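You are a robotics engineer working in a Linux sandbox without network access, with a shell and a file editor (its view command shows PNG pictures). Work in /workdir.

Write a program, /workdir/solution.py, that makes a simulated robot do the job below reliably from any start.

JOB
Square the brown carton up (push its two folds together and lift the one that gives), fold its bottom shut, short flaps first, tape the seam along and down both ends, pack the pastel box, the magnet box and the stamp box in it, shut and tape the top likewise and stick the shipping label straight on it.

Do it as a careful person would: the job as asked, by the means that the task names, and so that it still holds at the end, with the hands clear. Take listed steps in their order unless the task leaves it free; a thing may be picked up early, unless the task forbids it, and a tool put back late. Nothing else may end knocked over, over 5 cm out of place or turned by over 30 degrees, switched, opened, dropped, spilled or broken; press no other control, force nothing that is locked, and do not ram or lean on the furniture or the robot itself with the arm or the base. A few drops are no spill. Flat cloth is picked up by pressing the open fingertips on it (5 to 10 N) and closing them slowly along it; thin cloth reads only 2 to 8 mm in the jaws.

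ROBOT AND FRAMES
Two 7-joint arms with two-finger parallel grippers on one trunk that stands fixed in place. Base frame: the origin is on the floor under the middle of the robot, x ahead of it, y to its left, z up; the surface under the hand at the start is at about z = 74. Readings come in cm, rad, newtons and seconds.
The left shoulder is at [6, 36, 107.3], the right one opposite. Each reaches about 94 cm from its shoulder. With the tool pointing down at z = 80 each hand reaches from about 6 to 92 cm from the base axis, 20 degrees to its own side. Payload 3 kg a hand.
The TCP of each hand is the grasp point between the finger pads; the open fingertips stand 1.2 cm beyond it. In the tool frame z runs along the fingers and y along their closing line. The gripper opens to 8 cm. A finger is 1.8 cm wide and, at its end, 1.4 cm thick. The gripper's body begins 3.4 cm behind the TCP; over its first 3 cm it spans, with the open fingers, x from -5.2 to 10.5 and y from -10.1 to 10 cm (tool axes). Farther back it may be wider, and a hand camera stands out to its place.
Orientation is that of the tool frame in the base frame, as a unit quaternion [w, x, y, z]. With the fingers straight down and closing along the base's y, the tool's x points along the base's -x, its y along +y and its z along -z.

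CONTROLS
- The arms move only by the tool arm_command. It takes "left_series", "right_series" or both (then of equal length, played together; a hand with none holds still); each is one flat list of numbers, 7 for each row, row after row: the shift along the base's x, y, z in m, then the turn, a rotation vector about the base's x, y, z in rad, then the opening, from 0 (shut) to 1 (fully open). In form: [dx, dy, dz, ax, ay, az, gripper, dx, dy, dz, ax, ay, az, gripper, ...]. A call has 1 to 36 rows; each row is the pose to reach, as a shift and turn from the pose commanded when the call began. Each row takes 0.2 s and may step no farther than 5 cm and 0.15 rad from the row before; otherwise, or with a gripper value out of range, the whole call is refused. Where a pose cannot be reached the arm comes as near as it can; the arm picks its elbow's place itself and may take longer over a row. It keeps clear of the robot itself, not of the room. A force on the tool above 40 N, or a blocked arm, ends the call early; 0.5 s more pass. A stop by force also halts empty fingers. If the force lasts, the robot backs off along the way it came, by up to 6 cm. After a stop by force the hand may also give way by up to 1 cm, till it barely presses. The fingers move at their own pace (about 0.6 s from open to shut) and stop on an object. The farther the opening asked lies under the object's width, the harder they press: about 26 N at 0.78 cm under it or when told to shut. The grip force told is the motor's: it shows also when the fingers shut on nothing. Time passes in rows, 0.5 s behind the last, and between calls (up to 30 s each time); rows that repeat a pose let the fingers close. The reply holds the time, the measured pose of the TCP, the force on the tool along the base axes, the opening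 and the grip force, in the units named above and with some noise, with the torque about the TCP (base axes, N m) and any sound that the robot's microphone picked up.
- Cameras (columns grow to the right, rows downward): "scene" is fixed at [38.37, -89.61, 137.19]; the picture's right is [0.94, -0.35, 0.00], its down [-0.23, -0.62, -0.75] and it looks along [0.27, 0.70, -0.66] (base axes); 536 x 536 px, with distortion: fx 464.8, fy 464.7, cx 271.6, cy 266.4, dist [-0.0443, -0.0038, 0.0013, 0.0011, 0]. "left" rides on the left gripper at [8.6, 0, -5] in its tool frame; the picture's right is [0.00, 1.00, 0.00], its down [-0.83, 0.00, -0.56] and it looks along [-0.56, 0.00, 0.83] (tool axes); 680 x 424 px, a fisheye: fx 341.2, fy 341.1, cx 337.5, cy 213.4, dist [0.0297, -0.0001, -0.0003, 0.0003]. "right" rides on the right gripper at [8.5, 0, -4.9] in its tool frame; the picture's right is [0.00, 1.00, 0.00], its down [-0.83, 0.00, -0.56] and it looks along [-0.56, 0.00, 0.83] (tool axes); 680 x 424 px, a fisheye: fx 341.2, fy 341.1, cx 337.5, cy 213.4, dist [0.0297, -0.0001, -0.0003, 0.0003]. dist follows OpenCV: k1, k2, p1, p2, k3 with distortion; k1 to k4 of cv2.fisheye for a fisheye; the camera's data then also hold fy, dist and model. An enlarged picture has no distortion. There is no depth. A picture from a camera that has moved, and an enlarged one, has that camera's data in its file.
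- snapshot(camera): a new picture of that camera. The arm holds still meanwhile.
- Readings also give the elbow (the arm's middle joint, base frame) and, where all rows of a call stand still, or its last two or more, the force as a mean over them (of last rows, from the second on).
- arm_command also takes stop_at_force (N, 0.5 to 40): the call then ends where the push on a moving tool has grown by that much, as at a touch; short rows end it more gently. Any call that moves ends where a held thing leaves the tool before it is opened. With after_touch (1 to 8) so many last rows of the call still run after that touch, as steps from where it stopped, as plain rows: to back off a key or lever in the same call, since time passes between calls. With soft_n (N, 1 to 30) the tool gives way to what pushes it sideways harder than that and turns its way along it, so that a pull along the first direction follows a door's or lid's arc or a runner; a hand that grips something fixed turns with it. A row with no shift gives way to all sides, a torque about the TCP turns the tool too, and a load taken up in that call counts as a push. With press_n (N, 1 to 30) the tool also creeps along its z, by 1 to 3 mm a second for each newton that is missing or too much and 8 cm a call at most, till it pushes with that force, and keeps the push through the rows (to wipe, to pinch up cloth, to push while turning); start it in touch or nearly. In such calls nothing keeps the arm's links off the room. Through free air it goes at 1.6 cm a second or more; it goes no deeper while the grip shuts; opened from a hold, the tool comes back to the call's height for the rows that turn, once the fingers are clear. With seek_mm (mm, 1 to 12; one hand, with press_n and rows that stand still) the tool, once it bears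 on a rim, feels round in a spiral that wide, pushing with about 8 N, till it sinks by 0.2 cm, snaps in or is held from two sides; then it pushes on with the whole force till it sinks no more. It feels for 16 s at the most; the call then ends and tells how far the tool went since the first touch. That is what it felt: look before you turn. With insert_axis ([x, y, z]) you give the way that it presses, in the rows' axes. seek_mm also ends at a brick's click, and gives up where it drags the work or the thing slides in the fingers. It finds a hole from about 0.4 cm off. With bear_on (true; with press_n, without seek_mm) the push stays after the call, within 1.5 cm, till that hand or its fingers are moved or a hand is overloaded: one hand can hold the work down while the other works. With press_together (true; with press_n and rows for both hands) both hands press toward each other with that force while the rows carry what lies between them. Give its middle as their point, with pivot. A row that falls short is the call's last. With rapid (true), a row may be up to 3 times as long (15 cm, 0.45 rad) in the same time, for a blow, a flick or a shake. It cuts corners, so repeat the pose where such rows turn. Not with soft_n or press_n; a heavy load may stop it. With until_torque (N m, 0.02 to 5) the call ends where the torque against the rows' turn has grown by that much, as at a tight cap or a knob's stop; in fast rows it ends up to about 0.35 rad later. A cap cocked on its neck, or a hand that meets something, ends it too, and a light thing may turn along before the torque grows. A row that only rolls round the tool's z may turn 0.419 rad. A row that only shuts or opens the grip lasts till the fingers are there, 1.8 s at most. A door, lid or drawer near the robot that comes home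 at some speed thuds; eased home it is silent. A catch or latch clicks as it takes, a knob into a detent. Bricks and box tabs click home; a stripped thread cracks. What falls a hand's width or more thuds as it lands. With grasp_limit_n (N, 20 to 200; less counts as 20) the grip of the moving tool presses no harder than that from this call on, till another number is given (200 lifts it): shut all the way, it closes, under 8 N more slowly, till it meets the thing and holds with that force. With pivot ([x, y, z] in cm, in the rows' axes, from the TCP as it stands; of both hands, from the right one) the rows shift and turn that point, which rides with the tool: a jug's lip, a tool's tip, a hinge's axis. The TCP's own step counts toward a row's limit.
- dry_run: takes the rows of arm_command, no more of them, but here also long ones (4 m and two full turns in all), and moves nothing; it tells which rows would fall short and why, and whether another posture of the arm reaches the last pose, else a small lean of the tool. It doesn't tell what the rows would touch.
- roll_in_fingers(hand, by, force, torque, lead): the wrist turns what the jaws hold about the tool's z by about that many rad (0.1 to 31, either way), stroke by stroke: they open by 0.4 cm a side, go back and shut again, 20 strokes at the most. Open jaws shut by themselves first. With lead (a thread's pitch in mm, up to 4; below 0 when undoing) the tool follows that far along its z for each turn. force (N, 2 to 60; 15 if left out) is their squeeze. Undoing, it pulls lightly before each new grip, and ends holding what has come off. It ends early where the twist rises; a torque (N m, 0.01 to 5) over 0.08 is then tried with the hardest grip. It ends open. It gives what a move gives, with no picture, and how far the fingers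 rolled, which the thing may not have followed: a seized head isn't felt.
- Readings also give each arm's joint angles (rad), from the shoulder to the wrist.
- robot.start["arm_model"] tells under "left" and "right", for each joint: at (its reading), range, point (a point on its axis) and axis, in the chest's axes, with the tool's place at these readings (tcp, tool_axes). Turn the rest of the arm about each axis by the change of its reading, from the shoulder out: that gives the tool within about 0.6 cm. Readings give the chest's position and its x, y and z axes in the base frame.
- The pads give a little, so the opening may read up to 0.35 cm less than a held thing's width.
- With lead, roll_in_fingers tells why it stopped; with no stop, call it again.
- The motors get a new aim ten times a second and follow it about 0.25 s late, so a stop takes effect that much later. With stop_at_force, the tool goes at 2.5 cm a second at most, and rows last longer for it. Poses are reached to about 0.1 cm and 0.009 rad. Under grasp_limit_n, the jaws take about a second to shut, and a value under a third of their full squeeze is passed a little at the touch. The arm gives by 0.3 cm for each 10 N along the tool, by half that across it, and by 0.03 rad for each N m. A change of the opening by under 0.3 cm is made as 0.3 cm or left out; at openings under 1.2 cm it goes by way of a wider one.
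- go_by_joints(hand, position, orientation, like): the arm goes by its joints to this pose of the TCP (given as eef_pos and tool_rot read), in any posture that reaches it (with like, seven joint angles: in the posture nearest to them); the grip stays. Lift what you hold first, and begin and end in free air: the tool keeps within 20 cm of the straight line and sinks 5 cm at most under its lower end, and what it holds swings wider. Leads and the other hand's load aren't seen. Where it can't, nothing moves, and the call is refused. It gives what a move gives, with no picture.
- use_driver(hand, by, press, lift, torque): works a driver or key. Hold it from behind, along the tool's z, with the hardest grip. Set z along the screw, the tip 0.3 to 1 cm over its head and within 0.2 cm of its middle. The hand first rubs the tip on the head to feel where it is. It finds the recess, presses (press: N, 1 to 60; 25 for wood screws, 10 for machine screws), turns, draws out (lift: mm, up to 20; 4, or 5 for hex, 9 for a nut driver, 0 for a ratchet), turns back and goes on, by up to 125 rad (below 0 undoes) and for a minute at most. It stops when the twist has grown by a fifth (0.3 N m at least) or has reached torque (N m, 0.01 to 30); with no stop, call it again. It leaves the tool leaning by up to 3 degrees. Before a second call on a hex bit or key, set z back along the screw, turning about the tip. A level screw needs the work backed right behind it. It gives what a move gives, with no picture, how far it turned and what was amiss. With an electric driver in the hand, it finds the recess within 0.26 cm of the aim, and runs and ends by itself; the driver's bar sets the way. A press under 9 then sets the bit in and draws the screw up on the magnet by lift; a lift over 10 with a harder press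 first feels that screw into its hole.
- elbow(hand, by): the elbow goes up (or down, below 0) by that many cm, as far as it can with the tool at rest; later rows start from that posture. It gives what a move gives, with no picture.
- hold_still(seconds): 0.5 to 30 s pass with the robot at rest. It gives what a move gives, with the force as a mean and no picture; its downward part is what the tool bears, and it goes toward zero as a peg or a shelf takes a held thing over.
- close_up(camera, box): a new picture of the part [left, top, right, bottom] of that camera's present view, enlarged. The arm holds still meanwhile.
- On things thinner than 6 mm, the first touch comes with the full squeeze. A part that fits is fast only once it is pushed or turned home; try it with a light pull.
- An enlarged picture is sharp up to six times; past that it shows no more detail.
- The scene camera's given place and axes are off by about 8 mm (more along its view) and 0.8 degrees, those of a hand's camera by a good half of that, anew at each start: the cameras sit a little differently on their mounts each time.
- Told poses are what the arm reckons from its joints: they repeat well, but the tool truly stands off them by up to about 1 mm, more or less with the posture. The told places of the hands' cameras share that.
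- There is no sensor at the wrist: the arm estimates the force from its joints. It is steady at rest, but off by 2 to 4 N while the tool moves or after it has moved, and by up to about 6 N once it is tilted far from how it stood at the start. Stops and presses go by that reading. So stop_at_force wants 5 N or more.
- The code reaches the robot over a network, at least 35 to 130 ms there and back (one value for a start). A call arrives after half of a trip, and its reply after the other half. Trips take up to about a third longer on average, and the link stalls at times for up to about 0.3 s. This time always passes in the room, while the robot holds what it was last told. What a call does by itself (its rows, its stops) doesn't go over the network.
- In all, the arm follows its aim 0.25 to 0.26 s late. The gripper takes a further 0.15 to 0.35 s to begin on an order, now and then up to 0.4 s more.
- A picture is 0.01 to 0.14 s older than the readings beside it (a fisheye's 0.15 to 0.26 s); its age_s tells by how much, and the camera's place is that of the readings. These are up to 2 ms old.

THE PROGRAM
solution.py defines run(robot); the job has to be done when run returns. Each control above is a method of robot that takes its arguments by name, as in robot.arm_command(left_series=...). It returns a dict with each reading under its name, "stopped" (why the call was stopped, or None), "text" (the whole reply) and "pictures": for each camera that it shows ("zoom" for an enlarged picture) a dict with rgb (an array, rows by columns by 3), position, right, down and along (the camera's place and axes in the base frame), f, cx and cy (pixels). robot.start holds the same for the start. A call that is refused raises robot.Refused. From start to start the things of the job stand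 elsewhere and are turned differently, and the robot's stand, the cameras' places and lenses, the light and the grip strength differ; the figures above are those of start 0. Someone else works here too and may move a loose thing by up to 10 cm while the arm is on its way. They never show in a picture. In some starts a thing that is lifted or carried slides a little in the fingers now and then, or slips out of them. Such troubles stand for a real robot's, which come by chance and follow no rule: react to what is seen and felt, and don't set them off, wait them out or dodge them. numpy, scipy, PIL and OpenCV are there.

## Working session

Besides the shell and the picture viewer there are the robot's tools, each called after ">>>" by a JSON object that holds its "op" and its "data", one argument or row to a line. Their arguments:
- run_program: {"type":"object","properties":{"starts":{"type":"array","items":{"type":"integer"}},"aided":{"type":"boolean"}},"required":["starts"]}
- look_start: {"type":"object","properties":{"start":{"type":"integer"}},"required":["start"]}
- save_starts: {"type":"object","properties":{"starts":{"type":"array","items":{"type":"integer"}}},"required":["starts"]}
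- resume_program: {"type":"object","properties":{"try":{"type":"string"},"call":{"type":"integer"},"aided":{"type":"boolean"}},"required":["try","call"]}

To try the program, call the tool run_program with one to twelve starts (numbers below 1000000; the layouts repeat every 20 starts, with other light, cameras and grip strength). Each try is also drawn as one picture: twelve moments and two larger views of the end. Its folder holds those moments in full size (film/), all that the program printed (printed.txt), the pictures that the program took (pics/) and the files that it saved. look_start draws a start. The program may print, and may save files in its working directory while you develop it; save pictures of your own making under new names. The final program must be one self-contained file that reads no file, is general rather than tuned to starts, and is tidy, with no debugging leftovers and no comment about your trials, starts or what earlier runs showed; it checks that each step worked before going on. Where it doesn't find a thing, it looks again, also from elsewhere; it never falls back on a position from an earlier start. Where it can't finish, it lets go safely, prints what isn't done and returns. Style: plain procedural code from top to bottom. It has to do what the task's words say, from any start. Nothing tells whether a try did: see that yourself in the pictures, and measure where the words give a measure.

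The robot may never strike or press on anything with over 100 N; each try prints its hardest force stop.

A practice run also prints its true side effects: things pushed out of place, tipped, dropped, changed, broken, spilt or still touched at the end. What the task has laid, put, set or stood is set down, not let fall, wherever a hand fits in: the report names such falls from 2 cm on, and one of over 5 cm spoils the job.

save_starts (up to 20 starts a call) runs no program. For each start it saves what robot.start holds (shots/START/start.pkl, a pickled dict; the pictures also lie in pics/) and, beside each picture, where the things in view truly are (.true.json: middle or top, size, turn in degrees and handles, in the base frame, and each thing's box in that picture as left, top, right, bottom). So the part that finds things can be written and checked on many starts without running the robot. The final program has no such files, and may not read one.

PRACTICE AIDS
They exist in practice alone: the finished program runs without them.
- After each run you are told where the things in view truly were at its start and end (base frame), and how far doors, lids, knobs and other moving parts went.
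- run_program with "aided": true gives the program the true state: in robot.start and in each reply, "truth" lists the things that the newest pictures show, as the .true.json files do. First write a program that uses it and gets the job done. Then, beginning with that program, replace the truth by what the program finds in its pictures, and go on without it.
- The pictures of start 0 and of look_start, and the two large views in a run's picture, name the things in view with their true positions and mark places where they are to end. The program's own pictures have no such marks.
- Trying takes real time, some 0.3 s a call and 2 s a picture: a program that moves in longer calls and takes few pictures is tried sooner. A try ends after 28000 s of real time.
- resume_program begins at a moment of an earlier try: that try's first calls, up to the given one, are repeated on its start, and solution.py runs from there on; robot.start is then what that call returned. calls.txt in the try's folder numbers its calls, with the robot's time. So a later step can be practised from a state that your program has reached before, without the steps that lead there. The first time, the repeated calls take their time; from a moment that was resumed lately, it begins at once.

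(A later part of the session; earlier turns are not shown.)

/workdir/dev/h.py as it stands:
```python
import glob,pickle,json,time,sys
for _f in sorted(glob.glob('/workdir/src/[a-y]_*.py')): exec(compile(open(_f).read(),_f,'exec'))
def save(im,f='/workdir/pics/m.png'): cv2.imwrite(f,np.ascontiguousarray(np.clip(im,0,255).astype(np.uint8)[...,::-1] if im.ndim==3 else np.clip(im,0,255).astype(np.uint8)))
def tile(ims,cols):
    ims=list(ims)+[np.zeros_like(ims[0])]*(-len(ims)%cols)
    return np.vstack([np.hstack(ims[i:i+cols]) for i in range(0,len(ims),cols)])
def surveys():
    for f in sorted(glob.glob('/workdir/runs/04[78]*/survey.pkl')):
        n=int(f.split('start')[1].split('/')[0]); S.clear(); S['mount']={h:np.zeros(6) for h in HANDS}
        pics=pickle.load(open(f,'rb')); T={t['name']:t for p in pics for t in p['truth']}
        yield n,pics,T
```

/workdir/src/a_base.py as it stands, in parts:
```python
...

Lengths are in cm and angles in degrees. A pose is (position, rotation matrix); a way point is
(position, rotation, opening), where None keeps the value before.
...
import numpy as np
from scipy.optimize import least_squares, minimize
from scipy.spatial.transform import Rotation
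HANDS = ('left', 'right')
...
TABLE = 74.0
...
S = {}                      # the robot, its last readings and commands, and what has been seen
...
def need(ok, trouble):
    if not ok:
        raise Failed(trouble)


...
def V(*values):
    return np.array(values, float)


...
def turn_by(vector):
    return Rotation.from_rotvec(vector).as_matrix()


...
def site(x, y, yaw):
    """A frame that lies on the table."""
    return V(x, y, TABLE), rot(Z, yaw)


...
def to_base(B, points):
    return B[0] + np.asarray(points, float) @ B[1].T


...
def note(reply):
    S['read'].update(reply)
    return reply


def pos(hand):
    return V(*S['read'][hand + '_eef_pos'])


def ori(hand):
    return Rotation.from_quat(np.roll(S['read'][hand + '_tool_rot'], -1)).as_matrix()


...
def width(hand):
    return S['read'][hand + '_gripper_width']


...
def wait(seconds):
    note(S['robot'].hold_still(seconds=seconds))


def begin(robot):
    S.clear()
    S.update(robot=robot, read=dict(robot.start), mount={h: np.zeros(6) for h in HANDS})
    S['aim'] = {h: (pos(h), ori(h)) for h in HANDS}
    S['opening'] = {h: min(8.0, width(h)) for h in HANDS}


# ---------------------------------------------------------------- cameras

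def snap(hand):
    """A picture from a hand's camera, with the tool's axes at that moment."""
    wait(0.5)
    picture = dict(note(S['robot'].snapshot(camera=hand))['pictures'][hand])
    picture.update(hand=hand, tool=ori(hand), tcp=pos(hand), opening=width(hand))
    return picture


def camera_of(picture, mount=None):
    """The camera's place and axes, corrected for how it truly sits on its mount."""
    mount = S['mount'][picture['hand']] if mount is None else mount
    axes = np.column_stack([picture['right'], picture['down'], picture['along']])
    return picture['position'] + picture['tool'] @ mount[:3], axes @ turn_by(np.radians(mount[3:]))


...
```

View /workdir/pics/m.png

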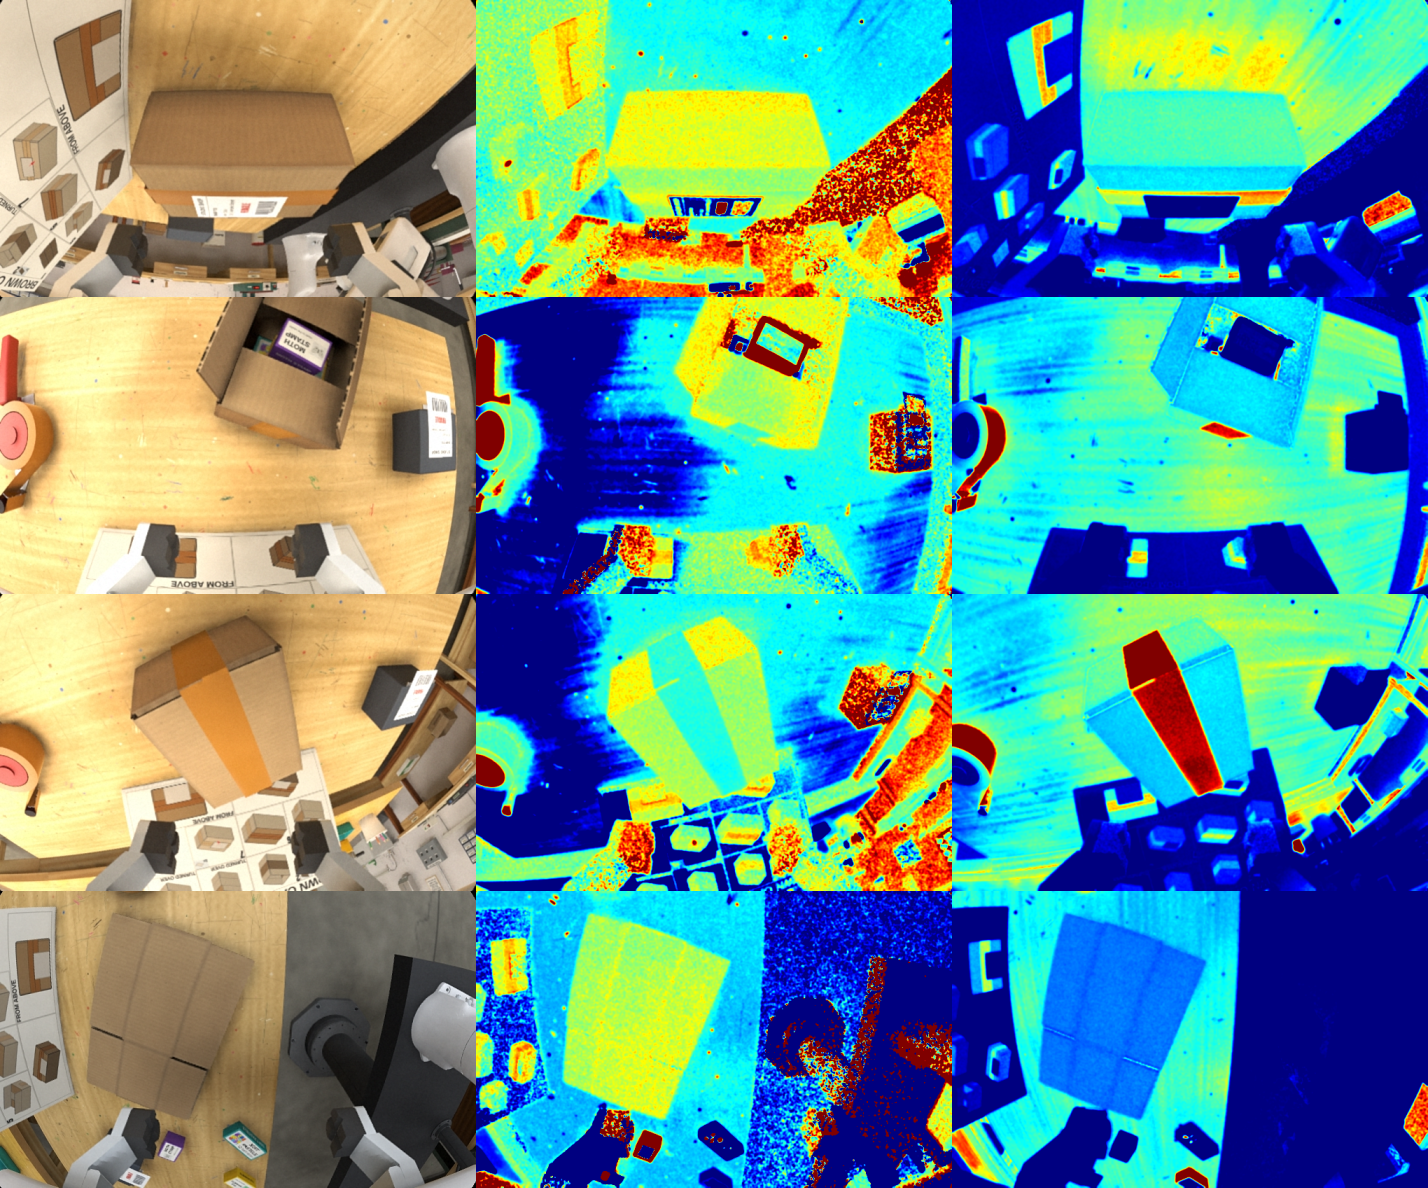

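```bash
cd /workdir/src; python3 - <<'EOF'
s=open('a_base.py').read()
i=s.index('# ---------------------------------------------------------------- cameras')
s=s[:i].rstrip()+'\n'
s=s.replace("mount={h: np.zeros(6) for h in HANDS})","mount={h: np.zeros(6) for h in HANDS},\n             cast={h: np.zeros(2) for h in HANDS})")
s=s.replace("import least_squares, minimize","import least_squares")
open('a_base.py','w').write(s)
EOF
cat > b_see.py <<'EOF'


# ---------------------------------------------------------------- cameras

BOX_FACES = np.array([[[s * (k == 0) + a * (k == 1) + b * (k == 2), s * (k == 1) + a * (k == 2) + b * (k == 0),
                        s * (k == 2) + a * (k == 0) + b * (k == 1)] for a, b in ((-1, -1), (1, -1), (1, 1), (-1, 1))]
                      for k in range(3) for s in (-1, 1)], float)


def block(low, high):
    """The six faces of a block between two corners."""
    low, high = V(*low), V(*high)
    return (low + high) / 2 + BOX_FACES * (high - low) / 2


def snap(hand):
    """A picture from a hand's camera, with the hand's pose at that moment."""
    wait(0.5)
    picture = dict(note(S['robot'].snapshot(camera=hand))['pictures'][hand])
    picture.update(hand=hand, tool=ori(hand), tcp=pos(hand), opening=width(hand))
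    return picture


def camera_of(picture, mount=None):
    """The camera's place and axes, corrected for how it truly sits on its mount."""
    mount = S['mount'][picture['hand']] if mount is None else mount
    axes = np.column_stack([picture['right'], picture['down'], picture['along']])
    return picture['position'] + picture['tool'] @ mount[:3], axes @ turn_by(np.radians(mount[3:]))


def project(picture, points, camera=None):
    eye, axes = camera or camera_of(picture)
    d = (points - eye) @ axes
    r = np.hypot(d[..., 0], d[..., 1]) + 1e-9
    t = np.minimum(np.arctan2(r, d[..., 2]), 1.6)
    k1, k2, k3, k4 = picture['dist']
    scale = t * (1 + t * t * (k1 + t * t * (k2 + t * t * (k3 + t * t * k4)))) / r
    return V(picture['cx'], picture['cy']) + V(picture['f'], picture['fy']) * d[..., :2] * scale[..., None]


def sample(picture, image, points):
    """The values of an image of the picture's size at a grid of points in the room."""
    uv = project(picture, points).astype(np.float32)
    return cv2.remap(image, uv[..., 0], uv[..., 1], cv2.INTER_LINEAR)


def silhouette(picture, faces, camera=None):
    t = np.linspace(0, 1, 6, endpoint=False)[:, None]
    rings = faces[:, :, None] * (1 - t) + np.roll(faces, -1, 1)[:, :, None] * t
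    mask = np.zeros(picture['rgb'].shape[:2], np.uint8)
    for ring in project(picture, rings.reshape(len(faces), -1, 3), camera):
        cv2.fillPoly(mask, [np.round(ring * 16).astype(np.int32)], 1, shift=4)
    return mask


def free_view(picture):
    """1 where the hand's own fingers and the lens's rim do not hide the room."""
    if 'free' not in picture:
        w = picture['opening'] / 2
        parts = [block((-1.3, s * (w - 0.3), -1.5), (1.3, s * (w + 2.0), 1.6)) for s in (1, -1)]
        parts += [block((-1.5, s * (w - 0.3), -3.8), (1.5, s * (w + 3.2), -1.0)) for s in (1, -1)]
        parts += [block((-2.3, -10.5, -4.4), (2.3, 10.5, -3.2))]
        hidden = silhouette(picture, to_base((picture['tcp'], picture['tool']), np.vstack(parts)))
        rows, cols = np.indices(hidden.shape)
        hidden[np.hypot(cols - picture['cx'], rows - picture['cy']) > 1.1 * picture['f']] = 1
        picture['free'] = (1 - hidden).astype(np.float32)
    return picture['free']


def colours(picture):
    """Log ratios red/green and green/blue without the camera's colour cast, and the green level."""
    rgb = cv2.GaussianBlur(picture['rgb'].astype(np.float32), (0, 0), 0.9) + 4
    cast = S['cast'][picture['hand']].astype(np.float32)
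    return np.log(rgb[..., 0] / rgb[..., 1]) - cast[0], np.log(rgb[..., 1] / rgb[..., 2]) - cast[1], rgb[..., 1]


def evidence(picture, kind):
    """For each pixel, from -1 to 1, how much it looks like a kind of surface."""
    rg, gb, level = colours(picture)
    brown = rg - 0.55 * gb

    def all_of(*tests):
        return np.clip(np.min(tests, 0), -1, 1)

    def any_of(*tests):
        return np.max(tests, 0)

    def wood():
        return all_of((-0.022 - brown) / 0.025, (gb - 0.22) / 0.08, (0.8 - gb) / 0.1, (rg + 0.03) / 0.03)

    def tape():
        return all_of((gb - 0.75) / 0.15, (rg - 0.25) / 0.06, (0.8 - rg) / 0.1)

    def cardboard():
        return all_of((brown + 0.018) / 0.025, (gb - 0.18) / 0.06, (0.3 - brown) / 0.08)

    def white(share):
        lit = np.percentile(level[::4, ::4], 80)
        return all_of((0.22 - np.abs(gb)) / 0.08, (0.2 - np.abs(rg)) / 0.08, (level / lit - share) / 0.1)

    kinds = {'wood': wood, 'tape': tape, 'cardboard': cardboard,
             'carton': lambda: any_of(cardboard(), tape()),
             'paper': lambda: white(0.72),
             'dark': lambda: all_of((0.1 - gb) / 0.1, (0.1 - rg) / 0.1, (rg + 0.35) / 0.1, (125 - level) / 20),
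             'red': lambda: all_of((rg - 0.5) / 0.15, (0.4 - np.abs(gb)) / 0.1),
             'teal': lambda: all_of((-0.25 - rg) / 0.12, (0.3 - np.abs(gb)) / 0.1),
             'yellow': lambda: all_of((gb - 0.75) / 0.15, (0.27 - np.abs(rg)) / 0.05),
             'purple': lambda: all_of((-0.15 - gb) / 0.12, (rg - 0.12) / 0.08)}
    return (kinds[kind]() * free_view(picture)).astype(np.float32)


def table_grid(step, z=TABLE):
    x, y = np.meshgrid(np.arange(15, 100, step), np.arange(-90, 45, step), indexing='ij')
    return np.stack([x, y, np.full_like(x, z)], -1)


def plan_map(pictures, kind, z, step=0.5):
    """The mean evidence for a kind of surface on a level plane, and that plane's grid."""
    grid = table_grid(step, z)
    seen = sum(sample(p, free_view(p), grid) for p in pictures)
    return sum(sample(p, evidence(p, kind), grid) for p in pictures) / (seen + 0.5), grid


def learn_cast(pictures):
    """Sets each camera's colour cast from the wood of the table."""
    grid = table_grid(1.0)[20:60, 20:100]
    for hand in HANDS:
        S['cast'][hand] = np.zeros(2)
        rg, gb, red, free = np.hstack([[sample(p, im, grid).ravel() for im in
                                        colours(p)[:2] + (p['rgb'][..., 0].astype(np.float32), free_view(p))]
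                                       for p in pictures if p['hand'] == hand])
        warm = (free > 0.99) & (red < 250) & (gb > 0.2) & (gb < 0.7) & (rg > 0.05) & (rg < 0.35)
        need(warm.sum() > 200, 'the table is not in view')
        brown = rg - 0.55 * gb
        wood = warm & (brown < np.percentile(brown[warm], 15) + 0.035)
        S['cast'][hand] = V(np.median(rg[wood]) - 0.18, np.median(gb[wood]) - 0.45)


def grain_matches(pictures, step, reach):
    """Pairs of places at which two pictures show the same patch of the table's grain."""
    grid, half, maps = table_grid(step), int(2.2 / step), []
    for p in pictures:
        grey = np.log(sample(p, p['rgb'][..., 1:].astype(np.float32).mean(2), grid) + 10)
        near = np.linalg.norm(grid - p['position'], axis=-1) < 1.55 * (p['position'][2] - TABLE)
        wood = cv2.blur(sample(p, evidence(p, 'wood'), grid), (7, 7)) > 0.2
        usable = cv2.erode((wood & near).astype(np.uint8), np.ones((2 * half + 9,) * 2, np.uint8))
        maps.append((cv2.GaussianBlur(grey, (0, 0), 0.9) - cv2.GaussianBlur(grey, (0, 0), 5), usable))
    far, pairs = half + int(reach / step), []
    for i, j in zip(*np.triu_indices(len(pictures), 1)):
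        for r, c in np.argwhere((maps[i][1] & maps[j][1])[far:-far:half, far:-far:half]) * half + far:
            fit = cv2.matchTemplate(maps[j][0][r - far:r + far + 1, c - far:c + far + 1],
                                    maps[i][0][r - half:r + half + 1, c - half:c + half + 1], cv2.TM_CCOEFF_NORMED)
            a, b = np.unravel_index(np.argmax(fit), fit.shape)
            if fit[a, b] < 0.55 or not (0 < a < len(fit) - 1 and 0 < b < len(fit) - 1):
                continue
            n = fit[a - 1:a + 2, b - 1:b + 2].astype(float)
            mixed = (n[0, 0] + n[2, 2] - n[0, 2] - n[2, 0]) / 4
            bend = -np.array([[n[0, 1] + n[2, 1] - 2 * n[1, 1], mixed], [mixed, n[1, 0] + n[1, 2] - 2 * n[1, 1]]])
            if np.linalg.eigvalsh(bend)[0] > 0.008:
                peak = V(a, b) + np.linalg.solve(bend, V(n[2, 1] - n[0, 1], n[1, 2] - n[1, 0]) / 2) - (far - half)
                weight = np.linalg.cholesky(bend / (1.05 - n[1, 1])).T / step
                pairs.append((i, j, grid[r, c], grid[r, c] + V(*peak, 0) * step, weight))
    return pairs


def calibrate(pictures):
    """Finds how both cameras sit on their mounts, so that all pictures agree on the table's grain."""
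    for reach in (2.5, 0.7):
        pairs = grain_matches(pictures, 0.13, reach)
        need(len(pairs) > 40, 'too little of the table is in view to check the cameras')
        first, second, here, there, weight = (np.array(column) for column in zip(*pairs))
        eyes, axes = (np.array(column) for column in zip(*[camera_of(p) for p in pictures]))
        rays = [(k, np.einsum('ni,nij->nj', q - eyes[k], axes[k])) for k, q in ((first, here), (second, there))]

        def misfit(mounts):
            cameras = [camera_of(p, mounts.reshape(2, 6)[HANDS.index(p['hand'])]) for p in pictures]
            eye, ax = (np.array(column) for column in zip(*cameras))
            spots = []
            for k, ray in rays:
                d = np.einsum('nij,nj->ni', ax[k], ray)
                spots.append(eye[k, :2] + d[:, :2] * (TABLE - eye[k, 2:]) / d[:, 2:])
            return np.r_[np.einsum('nij,nj->ni', weight, spots[0] - spots[1]).ravel() * 3, mounts]

        mounts = least_squares(misfit, np.r_[S['mount']['left'], S['mount']['right']], loss='soft_l1').x
        mounts = least_squares(misfit, mounts, loss='cauchy').x
        S['mount'] = dict(zip(HANDS, mounts.reshape(2, 6)))


def climb(score, start, steps, rounds):
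    """Pattern search for the highest score, with steps that are halved from round to round."""
    best, top = V(*start), score(V(*start))
    for size in 0.5 ** np.arange(rounds):
        moves = np.vstack([np.diag(steps), -np.diag(steps)]) * size
        for _ in range(12):
            before = top
            for step in moves:
                value = score(best + step)
                if value > top:
                    best, top = best + step, value
            if top == before:
                break
    return best, top


def fit_shape(views, shape, starts, steps, rounds=6):
    """Fits (x, y, yaw, further sizes) of a shape to views, which are (picture, evidence) pairs.

    Returns the fit and how well its silhouette is filled, from -1 to 1.
    """
    cameras = [camera_of(picture) for picture, _ in views]

    def masks(q):
        faces = to_base(site(*q[:3]), shape(*q[3:]))
        return [silhouette(picture, faces, camera) for (picture, _), camera in zip(views, cameras)]

    def score(q):
        return sum(cv2.mean(seen, mask)[0] * cv2.countNonZero(mask) for (_, seen), mask in zip(views, masks(q)))

    starts = sorted(starts, key=lambda q: -score(V(*q)))[:3]
    best = max((climb(score, q, V(*steps), 2) for q in starts), key=lambda found: found[1])[0]
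    best, top = climb(score, best, V(*steps) / 2, rounds - 1)
    area = sum(float((free_view(picture) * mask).sum()) for (picture, _), mask in zip(views, masks(best)))
    return best, top / max(area, 300.0)
EOF
cd ../dev; sed -i "s/S\['mount'\]={h:np.zeros(6) for h in HANDS}/S['mount']={h:np.zeros(6) for h in HANDS}; S['cast']={h:np.zeros(2) for h in HANDS}/" h.py
cat > v3.py <<'EOF'
exec(open('/workdir/dev/h.py').read())
ims=[]; CAL={}
for n,pics,T in surveys():
    t=time.time(); learn_cast(pics); calibrate(pics); t=time.time()-t
    pr=grain_matches(pics,0.13,0.7); d=np.array([p[3]-p[2] for p in pr])[:,:2]
    print(n,f'{t:.1f}s',len(pr),'res',np.round(np.median(np.abs(d),0),3),[np.round(S['cast'][h],2).tolist() for h in HANDS],[np.round(S['mount'][h],2).tolist() for h in HANDS])
    CAL[n]=(dict(S['mount']),dict(S['cast']))
    if n in (34,28):
        for p in (pics[0],pics[5]):
            a=np.stack([evidence(p,'cardboard'),evidence(p,'wood'),evidence(p,'paper')],-1)*127+128
            b=np.stack([np.maximum(evidence(p,'red'),evidence(p,'yellow')),np.maximum(evidence(p,'teal'),evidence(p,'yellow')),np.maximum(evidence(p,'purple'),evidence(p,'dark')*0.3)],-1)*127+128
            ims+=[cv2.resize(x.astype(np.float32),None,fx=0.7,fy=0.7,interpolation=cv2.INTER_AREA) for x in (p['rgb']*(0.5+0.5*free_view(p)[...,None]),a,b)]
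pickle.dump(CAL,open('cal.pkl','wb'))
save(tile(ims,3))
EOF
python3 v3.py
```

```text
0 5.2s 818 res [0.021 0.035] [[-0.03, -0.01], [0.02, 0.01]] [[-0.47, 0.39, 0.69, 0.54, -0.38, 0.33], [0.72, 0.52, -1.07, -0.16, -0.09, 0.03]]
22 4.4s 557 res [0.013 0.027] [[-0.01, -0.03], [0.0, -0.02]] [[-0.44, 0.23, 0.07, -0.36, -0.11, -0.51], [-0.04, 0.28, -0.13, 0.02, 0.03, 0.22]]
28 4.5s 990 res [0.014 0.028] [[-0.02, -0.08], [-0.02, -0.09]] [[0.45, 0.12, 0.63, -0.05, 0.03, 0.34], [0.23, -0.03, -0.47, -0.33, 0.35, 0.04]]
31 4.8s 1172 res [0.014 0.027] [[-0.03, -0.05], [-0.04, -0.03]] [[0.18, 0.2, -0.08, 0.06, 0.34, 0.13], [0.08, 0.25, -0.12, -0.27, -0.15, 0.1]]
33 4.6s 826 res [0.017 0.039] [[-0.03, -0.06], [-0.01, -0.02]] [[0.44, 0.22, 0.08, -0.45, -0.27, 0.95], [0.68, -0.0, -0.59, 0.33, 0.27, 0.38]]
34 4.1s 825 res [0.015 0.016] [[0.03, -0.01], [-0.01, -0.05]] [[-0.14, 0.53, 0.17, -0.46, 0.7, 0.02], [0.14, -0.32, -0.28, 0.11, 0.11, 0.04]]
36 4.6s 1294 res [0.017 0.017] [[0.0, -0.03], [-0.01, -0.02]] [[-0.08, 0.58, 0.06, 0.18, 0.31, -0.3], [0.22, 0.46, -0.13, 0.06, 0.36, -0.55]]
39 4.5s 1011 res [0.013 0.032] [[0.01, -0.02], [-0.02, -0.04]] [[-0.17, 0.08, 0.59, 0.33, -0.21, -0.38], [-0.02, 0.08, 0.41, -0.14, 0.3, 0.03]]
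```

View /workdir/pics/m.png

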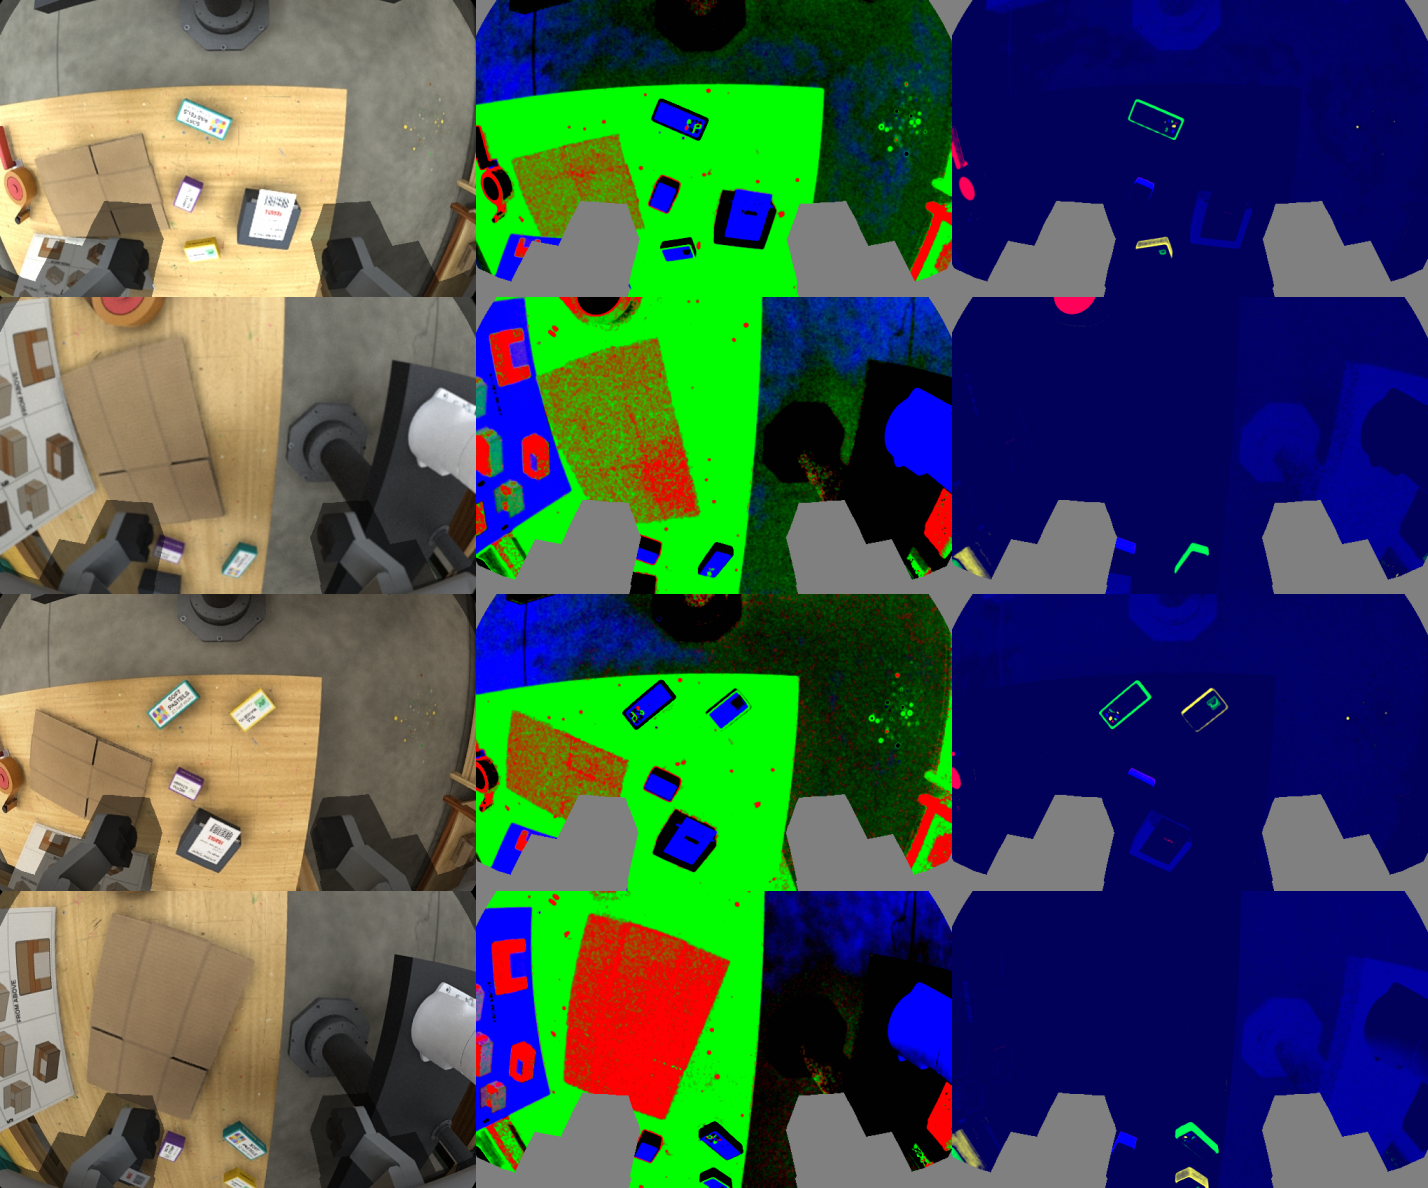

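```bash
cd /workdir; ls; ls src dev runs | head -150; cat src/a_base.py
```

```text
__pycache__
dev
pics
runs
shots
solution.py
src
start0
dev:
cal.pkl
e1.py
e10.py
e11.py
e12.py
e13.py
e14.py
e15.py
e16.py
e17.py
e18.py
e19.py
e2.py
e20.py
e21.py
e22.py
e23.py
e24.py
e25.py
e26.py
e27.py
e28.py
e29.py
e3.py
e30.py
e31.py
e32.py
e33.py
e34.py
e35.py
e4.py
e5.py
e6.py
e7.py
e8.py
e9.py
h.py
k1.py
k2.py
k3.py
k4.py
k5.py
k6.py
kin.py
lay.py
lay2.py
lib.py
mk.sh
mont.py
ov.py
s1.py
steps.py
util.py
v1.py
v2.py
v3.py

runs:
002_start0
003_start0
004_start0
005_start0
006_start0
006_start16
007_start12
008_start12
009_start12
010_start12
011_start12
012_start12
013_start12
014_start12
015_start12
016_start12
017_start12
018_start12
019_start12
020_start12
021_start12
022_start12
023_start12
024_start12
025_start12
026_start12
027_start12
028_start12
029_start12
030_start12
031_start12
032_start12
033_start12
034_start12
035_start12
036_start12
037_start12
038_start12
039_start12
040_start12
041_start12
042_start12
043_start12
044_start12
045_start12
046_start12
047_start0
048_start22
048_start28
048_start31
048_start33
048_start34
048_start36
048_start39

src:
a_base.py
b_see.py
"""Squares a flat carton up, tapes its bottom, packs three boxes, tapes its top and labels it.

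Lengths are in cm and angles in degrees. A pose is (position, rotation matrix); a way point is
(position, rotation, opening), where None keeps the value before.
"""
import cv2
import numpy as np
from scipy.optimize import least_squares
from scipy.spatial.transform import Rotation

HANDS = ('left', 'right')
SIDES = (('left', 1), ('right', -1))
X, Y, Z = np.eye(3)
TABLE = 74.0
TIP = 1.2                   # fingertips beyond the TCP
S = {}                      # the robot, its last readings and commands, and what has been seen


class Failed(Exception):
    """A step that could not be done."""


def need(ok, trouble):
    if not ok:
        raise Failed(trouble)


# ---------------------------------------------------------------- geometry

def V(*values):
    return np.array(values, float)


def sin(deg):
    return np.sin(np.radians(deg))


def cos(deg):
    return np.cos(np.radians(deg))


def unit(v):
    return v / np.linalg.norm(v, axis=-1, keepdims=True)


def turn_by(vector):
    return Rotation.from_rotvec(vector).as_matrix()


def rot(axis, deg):
    return turn_by(axis * np.radians(deg))


def rotvec(R):
    return Rotation.from_matrix(R).as_rotvec()


def frame(z, x):
    z = unit(z)
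    x = unit(x - z * (x @ z))
    return np.column_stack([x, np.cross(z, x), z])


def down(yaw):
    """Fingers straight down; at yaw 0 they close along y and the camera is on the robot's side."""
    return rot(Z, yaw) @ frame(-Z, -X)


def azimuth(v):
    return float(np.degrees(np.arctan2(v[1], v[0])))


def wrap(deg, period=360):
    return (deg + period / 2) % period - period / 2


def site(x, y, yaw):
    """A frame that lies on the table."""
    return V(x, y, TABLE), rot(Z, yaw)


def plan_of(B):
    return V(B[0][0], B[0][1], azimuth(B[1][:, 0]))


def to_base(B, points):
    return B[0] + np.asarray(points, float) @ B[1].T


def to_frame(B, points):
    return (np.asarray(points, float) - B[0]) @ B[1]


def tips_at(B, point, R, opening=None):
    """The way point that puts the fingertips at a point; point and R are given in the frame B."""
    return to_base(B, point - R[:, 2] * TIP), B[1] @ R, opening


def raised(way, by):
    return (way[0] + Z * by,) + tuple(way[1:])


# ---------------------------------------------------------------- arm model

SHOULDER = V(6, 36, 107.3)
JOINT_LOW = V(-2.86, -1.73, -2.86, 0.1, -2.86, -0.58, -3.65)
JOINT_HIGH = V(2.86, 1.73, 2.86, 3.04, 2.86, 3.12, 2.08)
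MIRROR = V(1, -1, 1)


def postures(p, R):
    """Every posture of the left arm that reaches a pose, sampled over the last joint.

    Returns the joint angles and the places of elbow and wrist, counted from the shoulder.
    """
    q7 = np.linspace(JOINT_LOW[6], JOINT_HIGH[6], 200)
    c, s = np.cos(q7)[:, None], np.sin(q7)[:, None]
    x6, y6 = c * R[:, 0] + s * R[:, 1], c * R[:, 1] - s * R[:, 0]
    wrist = p + 8.8 * x6 - 20.7 * R[:, 2] - SHOULDER
    upper, fore = np.hypot(8.25, 31.6), np.hypot(8.25, 38.4)
    with np.errstate(invalid='ignore'):
        bend = np.arccos(((wrist ** 2).sum(1) - upper ** 2 - fore ** 2) / (2 * upper * fore))
        q4 = bend + np.arctan2(8.25, 31.6) + np.arctan2(8.25, 38.4)
        c4, s4 = np.cos(q4)[:, None], np.sin(q4)[:, None]
        across, along = 8.25 * c4 - 31.6 * s4 - 8.25, 8.25 * s4 + 31.6 * c4 + 38.4
        wx, wz = (wrist * x6).sum(1), wrist @ R[:, 2]
        spread = np.arccos(along[:, 0] / np.hypot(wx, wz))
    found = []
    for k in (1, -1):
        t = np.arctan2(wx, wz) + k * spread
        z4 = np.sin(t)[:, None] * x6 + np.cos(t)[:, None] * R[:, 2]
        x4 = (wrist - along * z4) / across
        y4 = np.cross(z4, x4)
        x3, z3 = c4 * x4 + s4 * z4, c4 * z4 - s4 * x4
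        q5 = np.arctan2((y6 * x4).sum(1), (y6 * y4).sum(1))
        for m in (1, -1):
            q = [np.arctan2(-m * z3[:, 1], m * z3[:, 0]), m * np.arccos(np.clip(z3[:, 2], -1, 1)),
                 np.arctan2(-m * y4[:, 2], -m * x3[:, 2]), q4, q5, (1 - t) % (2 * np.pi) - 1, q7]
            found.append(np.column_stack(q + [8.25 * x3 + 31.6 * z3, wrist]))
    found = np.vstack(found)
    found = found[np.all((found[:, :7] > JOINT_LOW) & (found[:, :7] < JOINT_HIGH), 1)]
    return found[:, :7], found[:, 7:10], found[:, 10:]


def posture(hand, p, R):
    """The easiest posture for a pose: (strain, joint angles, elbow, wrist). Under 1 is comfortable."""
    m = MIRROR if hand == 'right' else np.ones(3)
    q, elbow, wrist = postures(p * m, R * np.outer(m, m))
    if not len(q):
        return 30.0, None, None, None
    n = unit(wrist)
    out, up = unit(elbow - n * (elbow * n).sum(1)[:, None]), unit(Z - n * n[:, 2:])
    swing = np.arccos(np.clip((out * up).sum(1), -1, 1))
    room = np.minimum(q - JOINT_LOW, JOINT_HIGH - q).min(1)
    strain = (swing ** 2 + 0.11 * q[:, 4] ** 2 + 0.1 * q[:, 2] ** 2
              + (np.maximum(0, 0.3 - room) / 0.2) ** 2 + (np.maximum(0, 0.9 - q[:, 3]) / 0.2) ** 2)
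    i = np.argmin(strain)
    return float(strain[i]), q[i], (SHOULDER + elbow[i]) * m, (SHOULDER + wrist[i]) * m


# ---------------------------------------------------------------- moving

def note(reply):
    S['read'].update(reply)
    return reply


def pos(hand):
    return V(*S['read'][hand + '_eef_pos'])


def ori(hand):
    return Rotation.from_quat(np.roll(S['read'][hand + '_tool_rot'], -1)).as_matrix()


def force(hand):
    return V(*S['read'][hand + '_contact_force'])


def width(hand):
    return S['read'][hand + '_gripper_width']


def aim(hand):
    """The pose last commanded."""
    return S['aim'][hand]


def settle_aim(hand, p, R, stopped):
    """Books the commanded pose; a hand that has stopped or fallen short is booked where it is."""
    give = 0.2 + 0.04 * np.linalg.norm(force(hand))
    twist = 0.02 + 0.05 * np.linalg.norm(S['read'][hand + '_wrist_torque'])
    missed = np.linalg.norm(pos(hand) - p) > give or np.linalg.norm(rotvec(ori(hand) @ R.T)) > twist
    S['aim'][hand] = (pos(hand), ori(hand)) if stopped or missed else (p, R)


def rows_through(ways, step, turn):
    """Cuts the way points of one or both hands into rows, the same number for each hand."""
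    rows = {h: [] for h in ways}
    last = {h: aim(h) + (S['opening'][h],) for h in ways}
    for points in zip(*ways.values()):
        goal = {h: [old if new is None else new for old, new in zip(last[h], tuple(w) + (None, None))]
                for h, w in zip(ways, points)}
        shift = {h: goal[h][0] - last[h][0] for h in ways}
        swing = {h: rotvec(goal[h][1] @ last[h][1].T) for h in ways}
        n = max(max(np.linalg.norm(shift[h]) / step, np.linalg.norm(swing[h]) / np.radians(turn)) for h in ways)
        n = max(1, int(np.ceil(n - 1e-6)))
        for h in ways:
            rows[h] += [(last[h][0] + shift[h] * k / n, turn_by(swing[h] * k / n) @ last[h][1], goal[h][2])
                        for k in range(1, n + 1)]
        last = goal
    return rows


def move(ways, step=4.0, turn=8.0, **options):
    """Leads the hands through their way points; tells whether they got to the end."""
    rows = rows_through(ways, step, turn)
    S['heard'] = ''
    for i in range(0, len(next(iter(rows.values()))), 36):
        series = {}
        for h in rows:
            p0, R0 = aim(h)
            series[h + '_series'] = [float(v) for p, R, opening in rows[h][i:i + 36]
                                     for v in (*(p - p0) / 100, *rotvec(R @ R0.T), np.clip(opening / 8, 0, 1))]
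        reply = note(S['robot'].arm_command(**series, **options))
        S['heard'] += ' '.join(line for line in reply['text'].split('\n') if line.startswith('heard'))
        short = False
        for h in rows:
            p, R, S['opening'][h] = rows[h][i:i + 36][-1]
            settle_aim(h, p, R, reply['stopped'])
            short |= np.linalg.norm(aim(h)[0] - p) > 1.0 or np.linalg.norm(rotvec(aim(h)[1] @ R.T)) > 0.1
        if reply['stopped'] or short:
            return False
    return True


def go(hand, *points, **options):
    return move({hand: points}, **options)


def shift(hand, by, **options):
    return go(hand, (aim(hand)[0] + by,), **options)


def grip(hand, opening):
    go(hand, (None, None, opening))


def fly(hand, way):
    """Goes through free air to a way point and arrives in the easiest posture."""
    p, R = way[:2]
    q = posture(hand, p, R)[1]
    need(q is not None, 'the %s hand cannot reach %s' % (hand, np.round(p)))
    if np.abs(q - S['read'][hand + '_joint angles']).max() > 0.7:
        try:
            reply = note(S['robot'].go_by_joints(hand=hand, position=p.tolist(), like=q.tolist(),
                                                 orientation=np.roll(Rotation.from_matrix(R).as_quat(), 1).tolist()))
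            settle_aim(hand, p, R, reply['stopped'])
            need(not reply['stopped'], 'the %s arm met something on its way' % hand)
        except S['robot'].Refused:
            pass
    need(go(hand, way), 'the %s hand did not get to %s' % (hand, np.round(p)))


def wait(seconds):
    note(S['robot'].hold_still(seconds=seconds))


def begin(robot):
    S.clear()
    S.update(robot=robot, read=dict(robot.start), mount={h: np.zeros(6) for h in HANDS},
             cast={h: np.zeros(2) for h in HANDS})
    S['aim'] = {h: (pos(h), ori(h)) for h in HANDS}
    S['opening'] = {h: min(8.0, width(h)) for h in HANDS}
```

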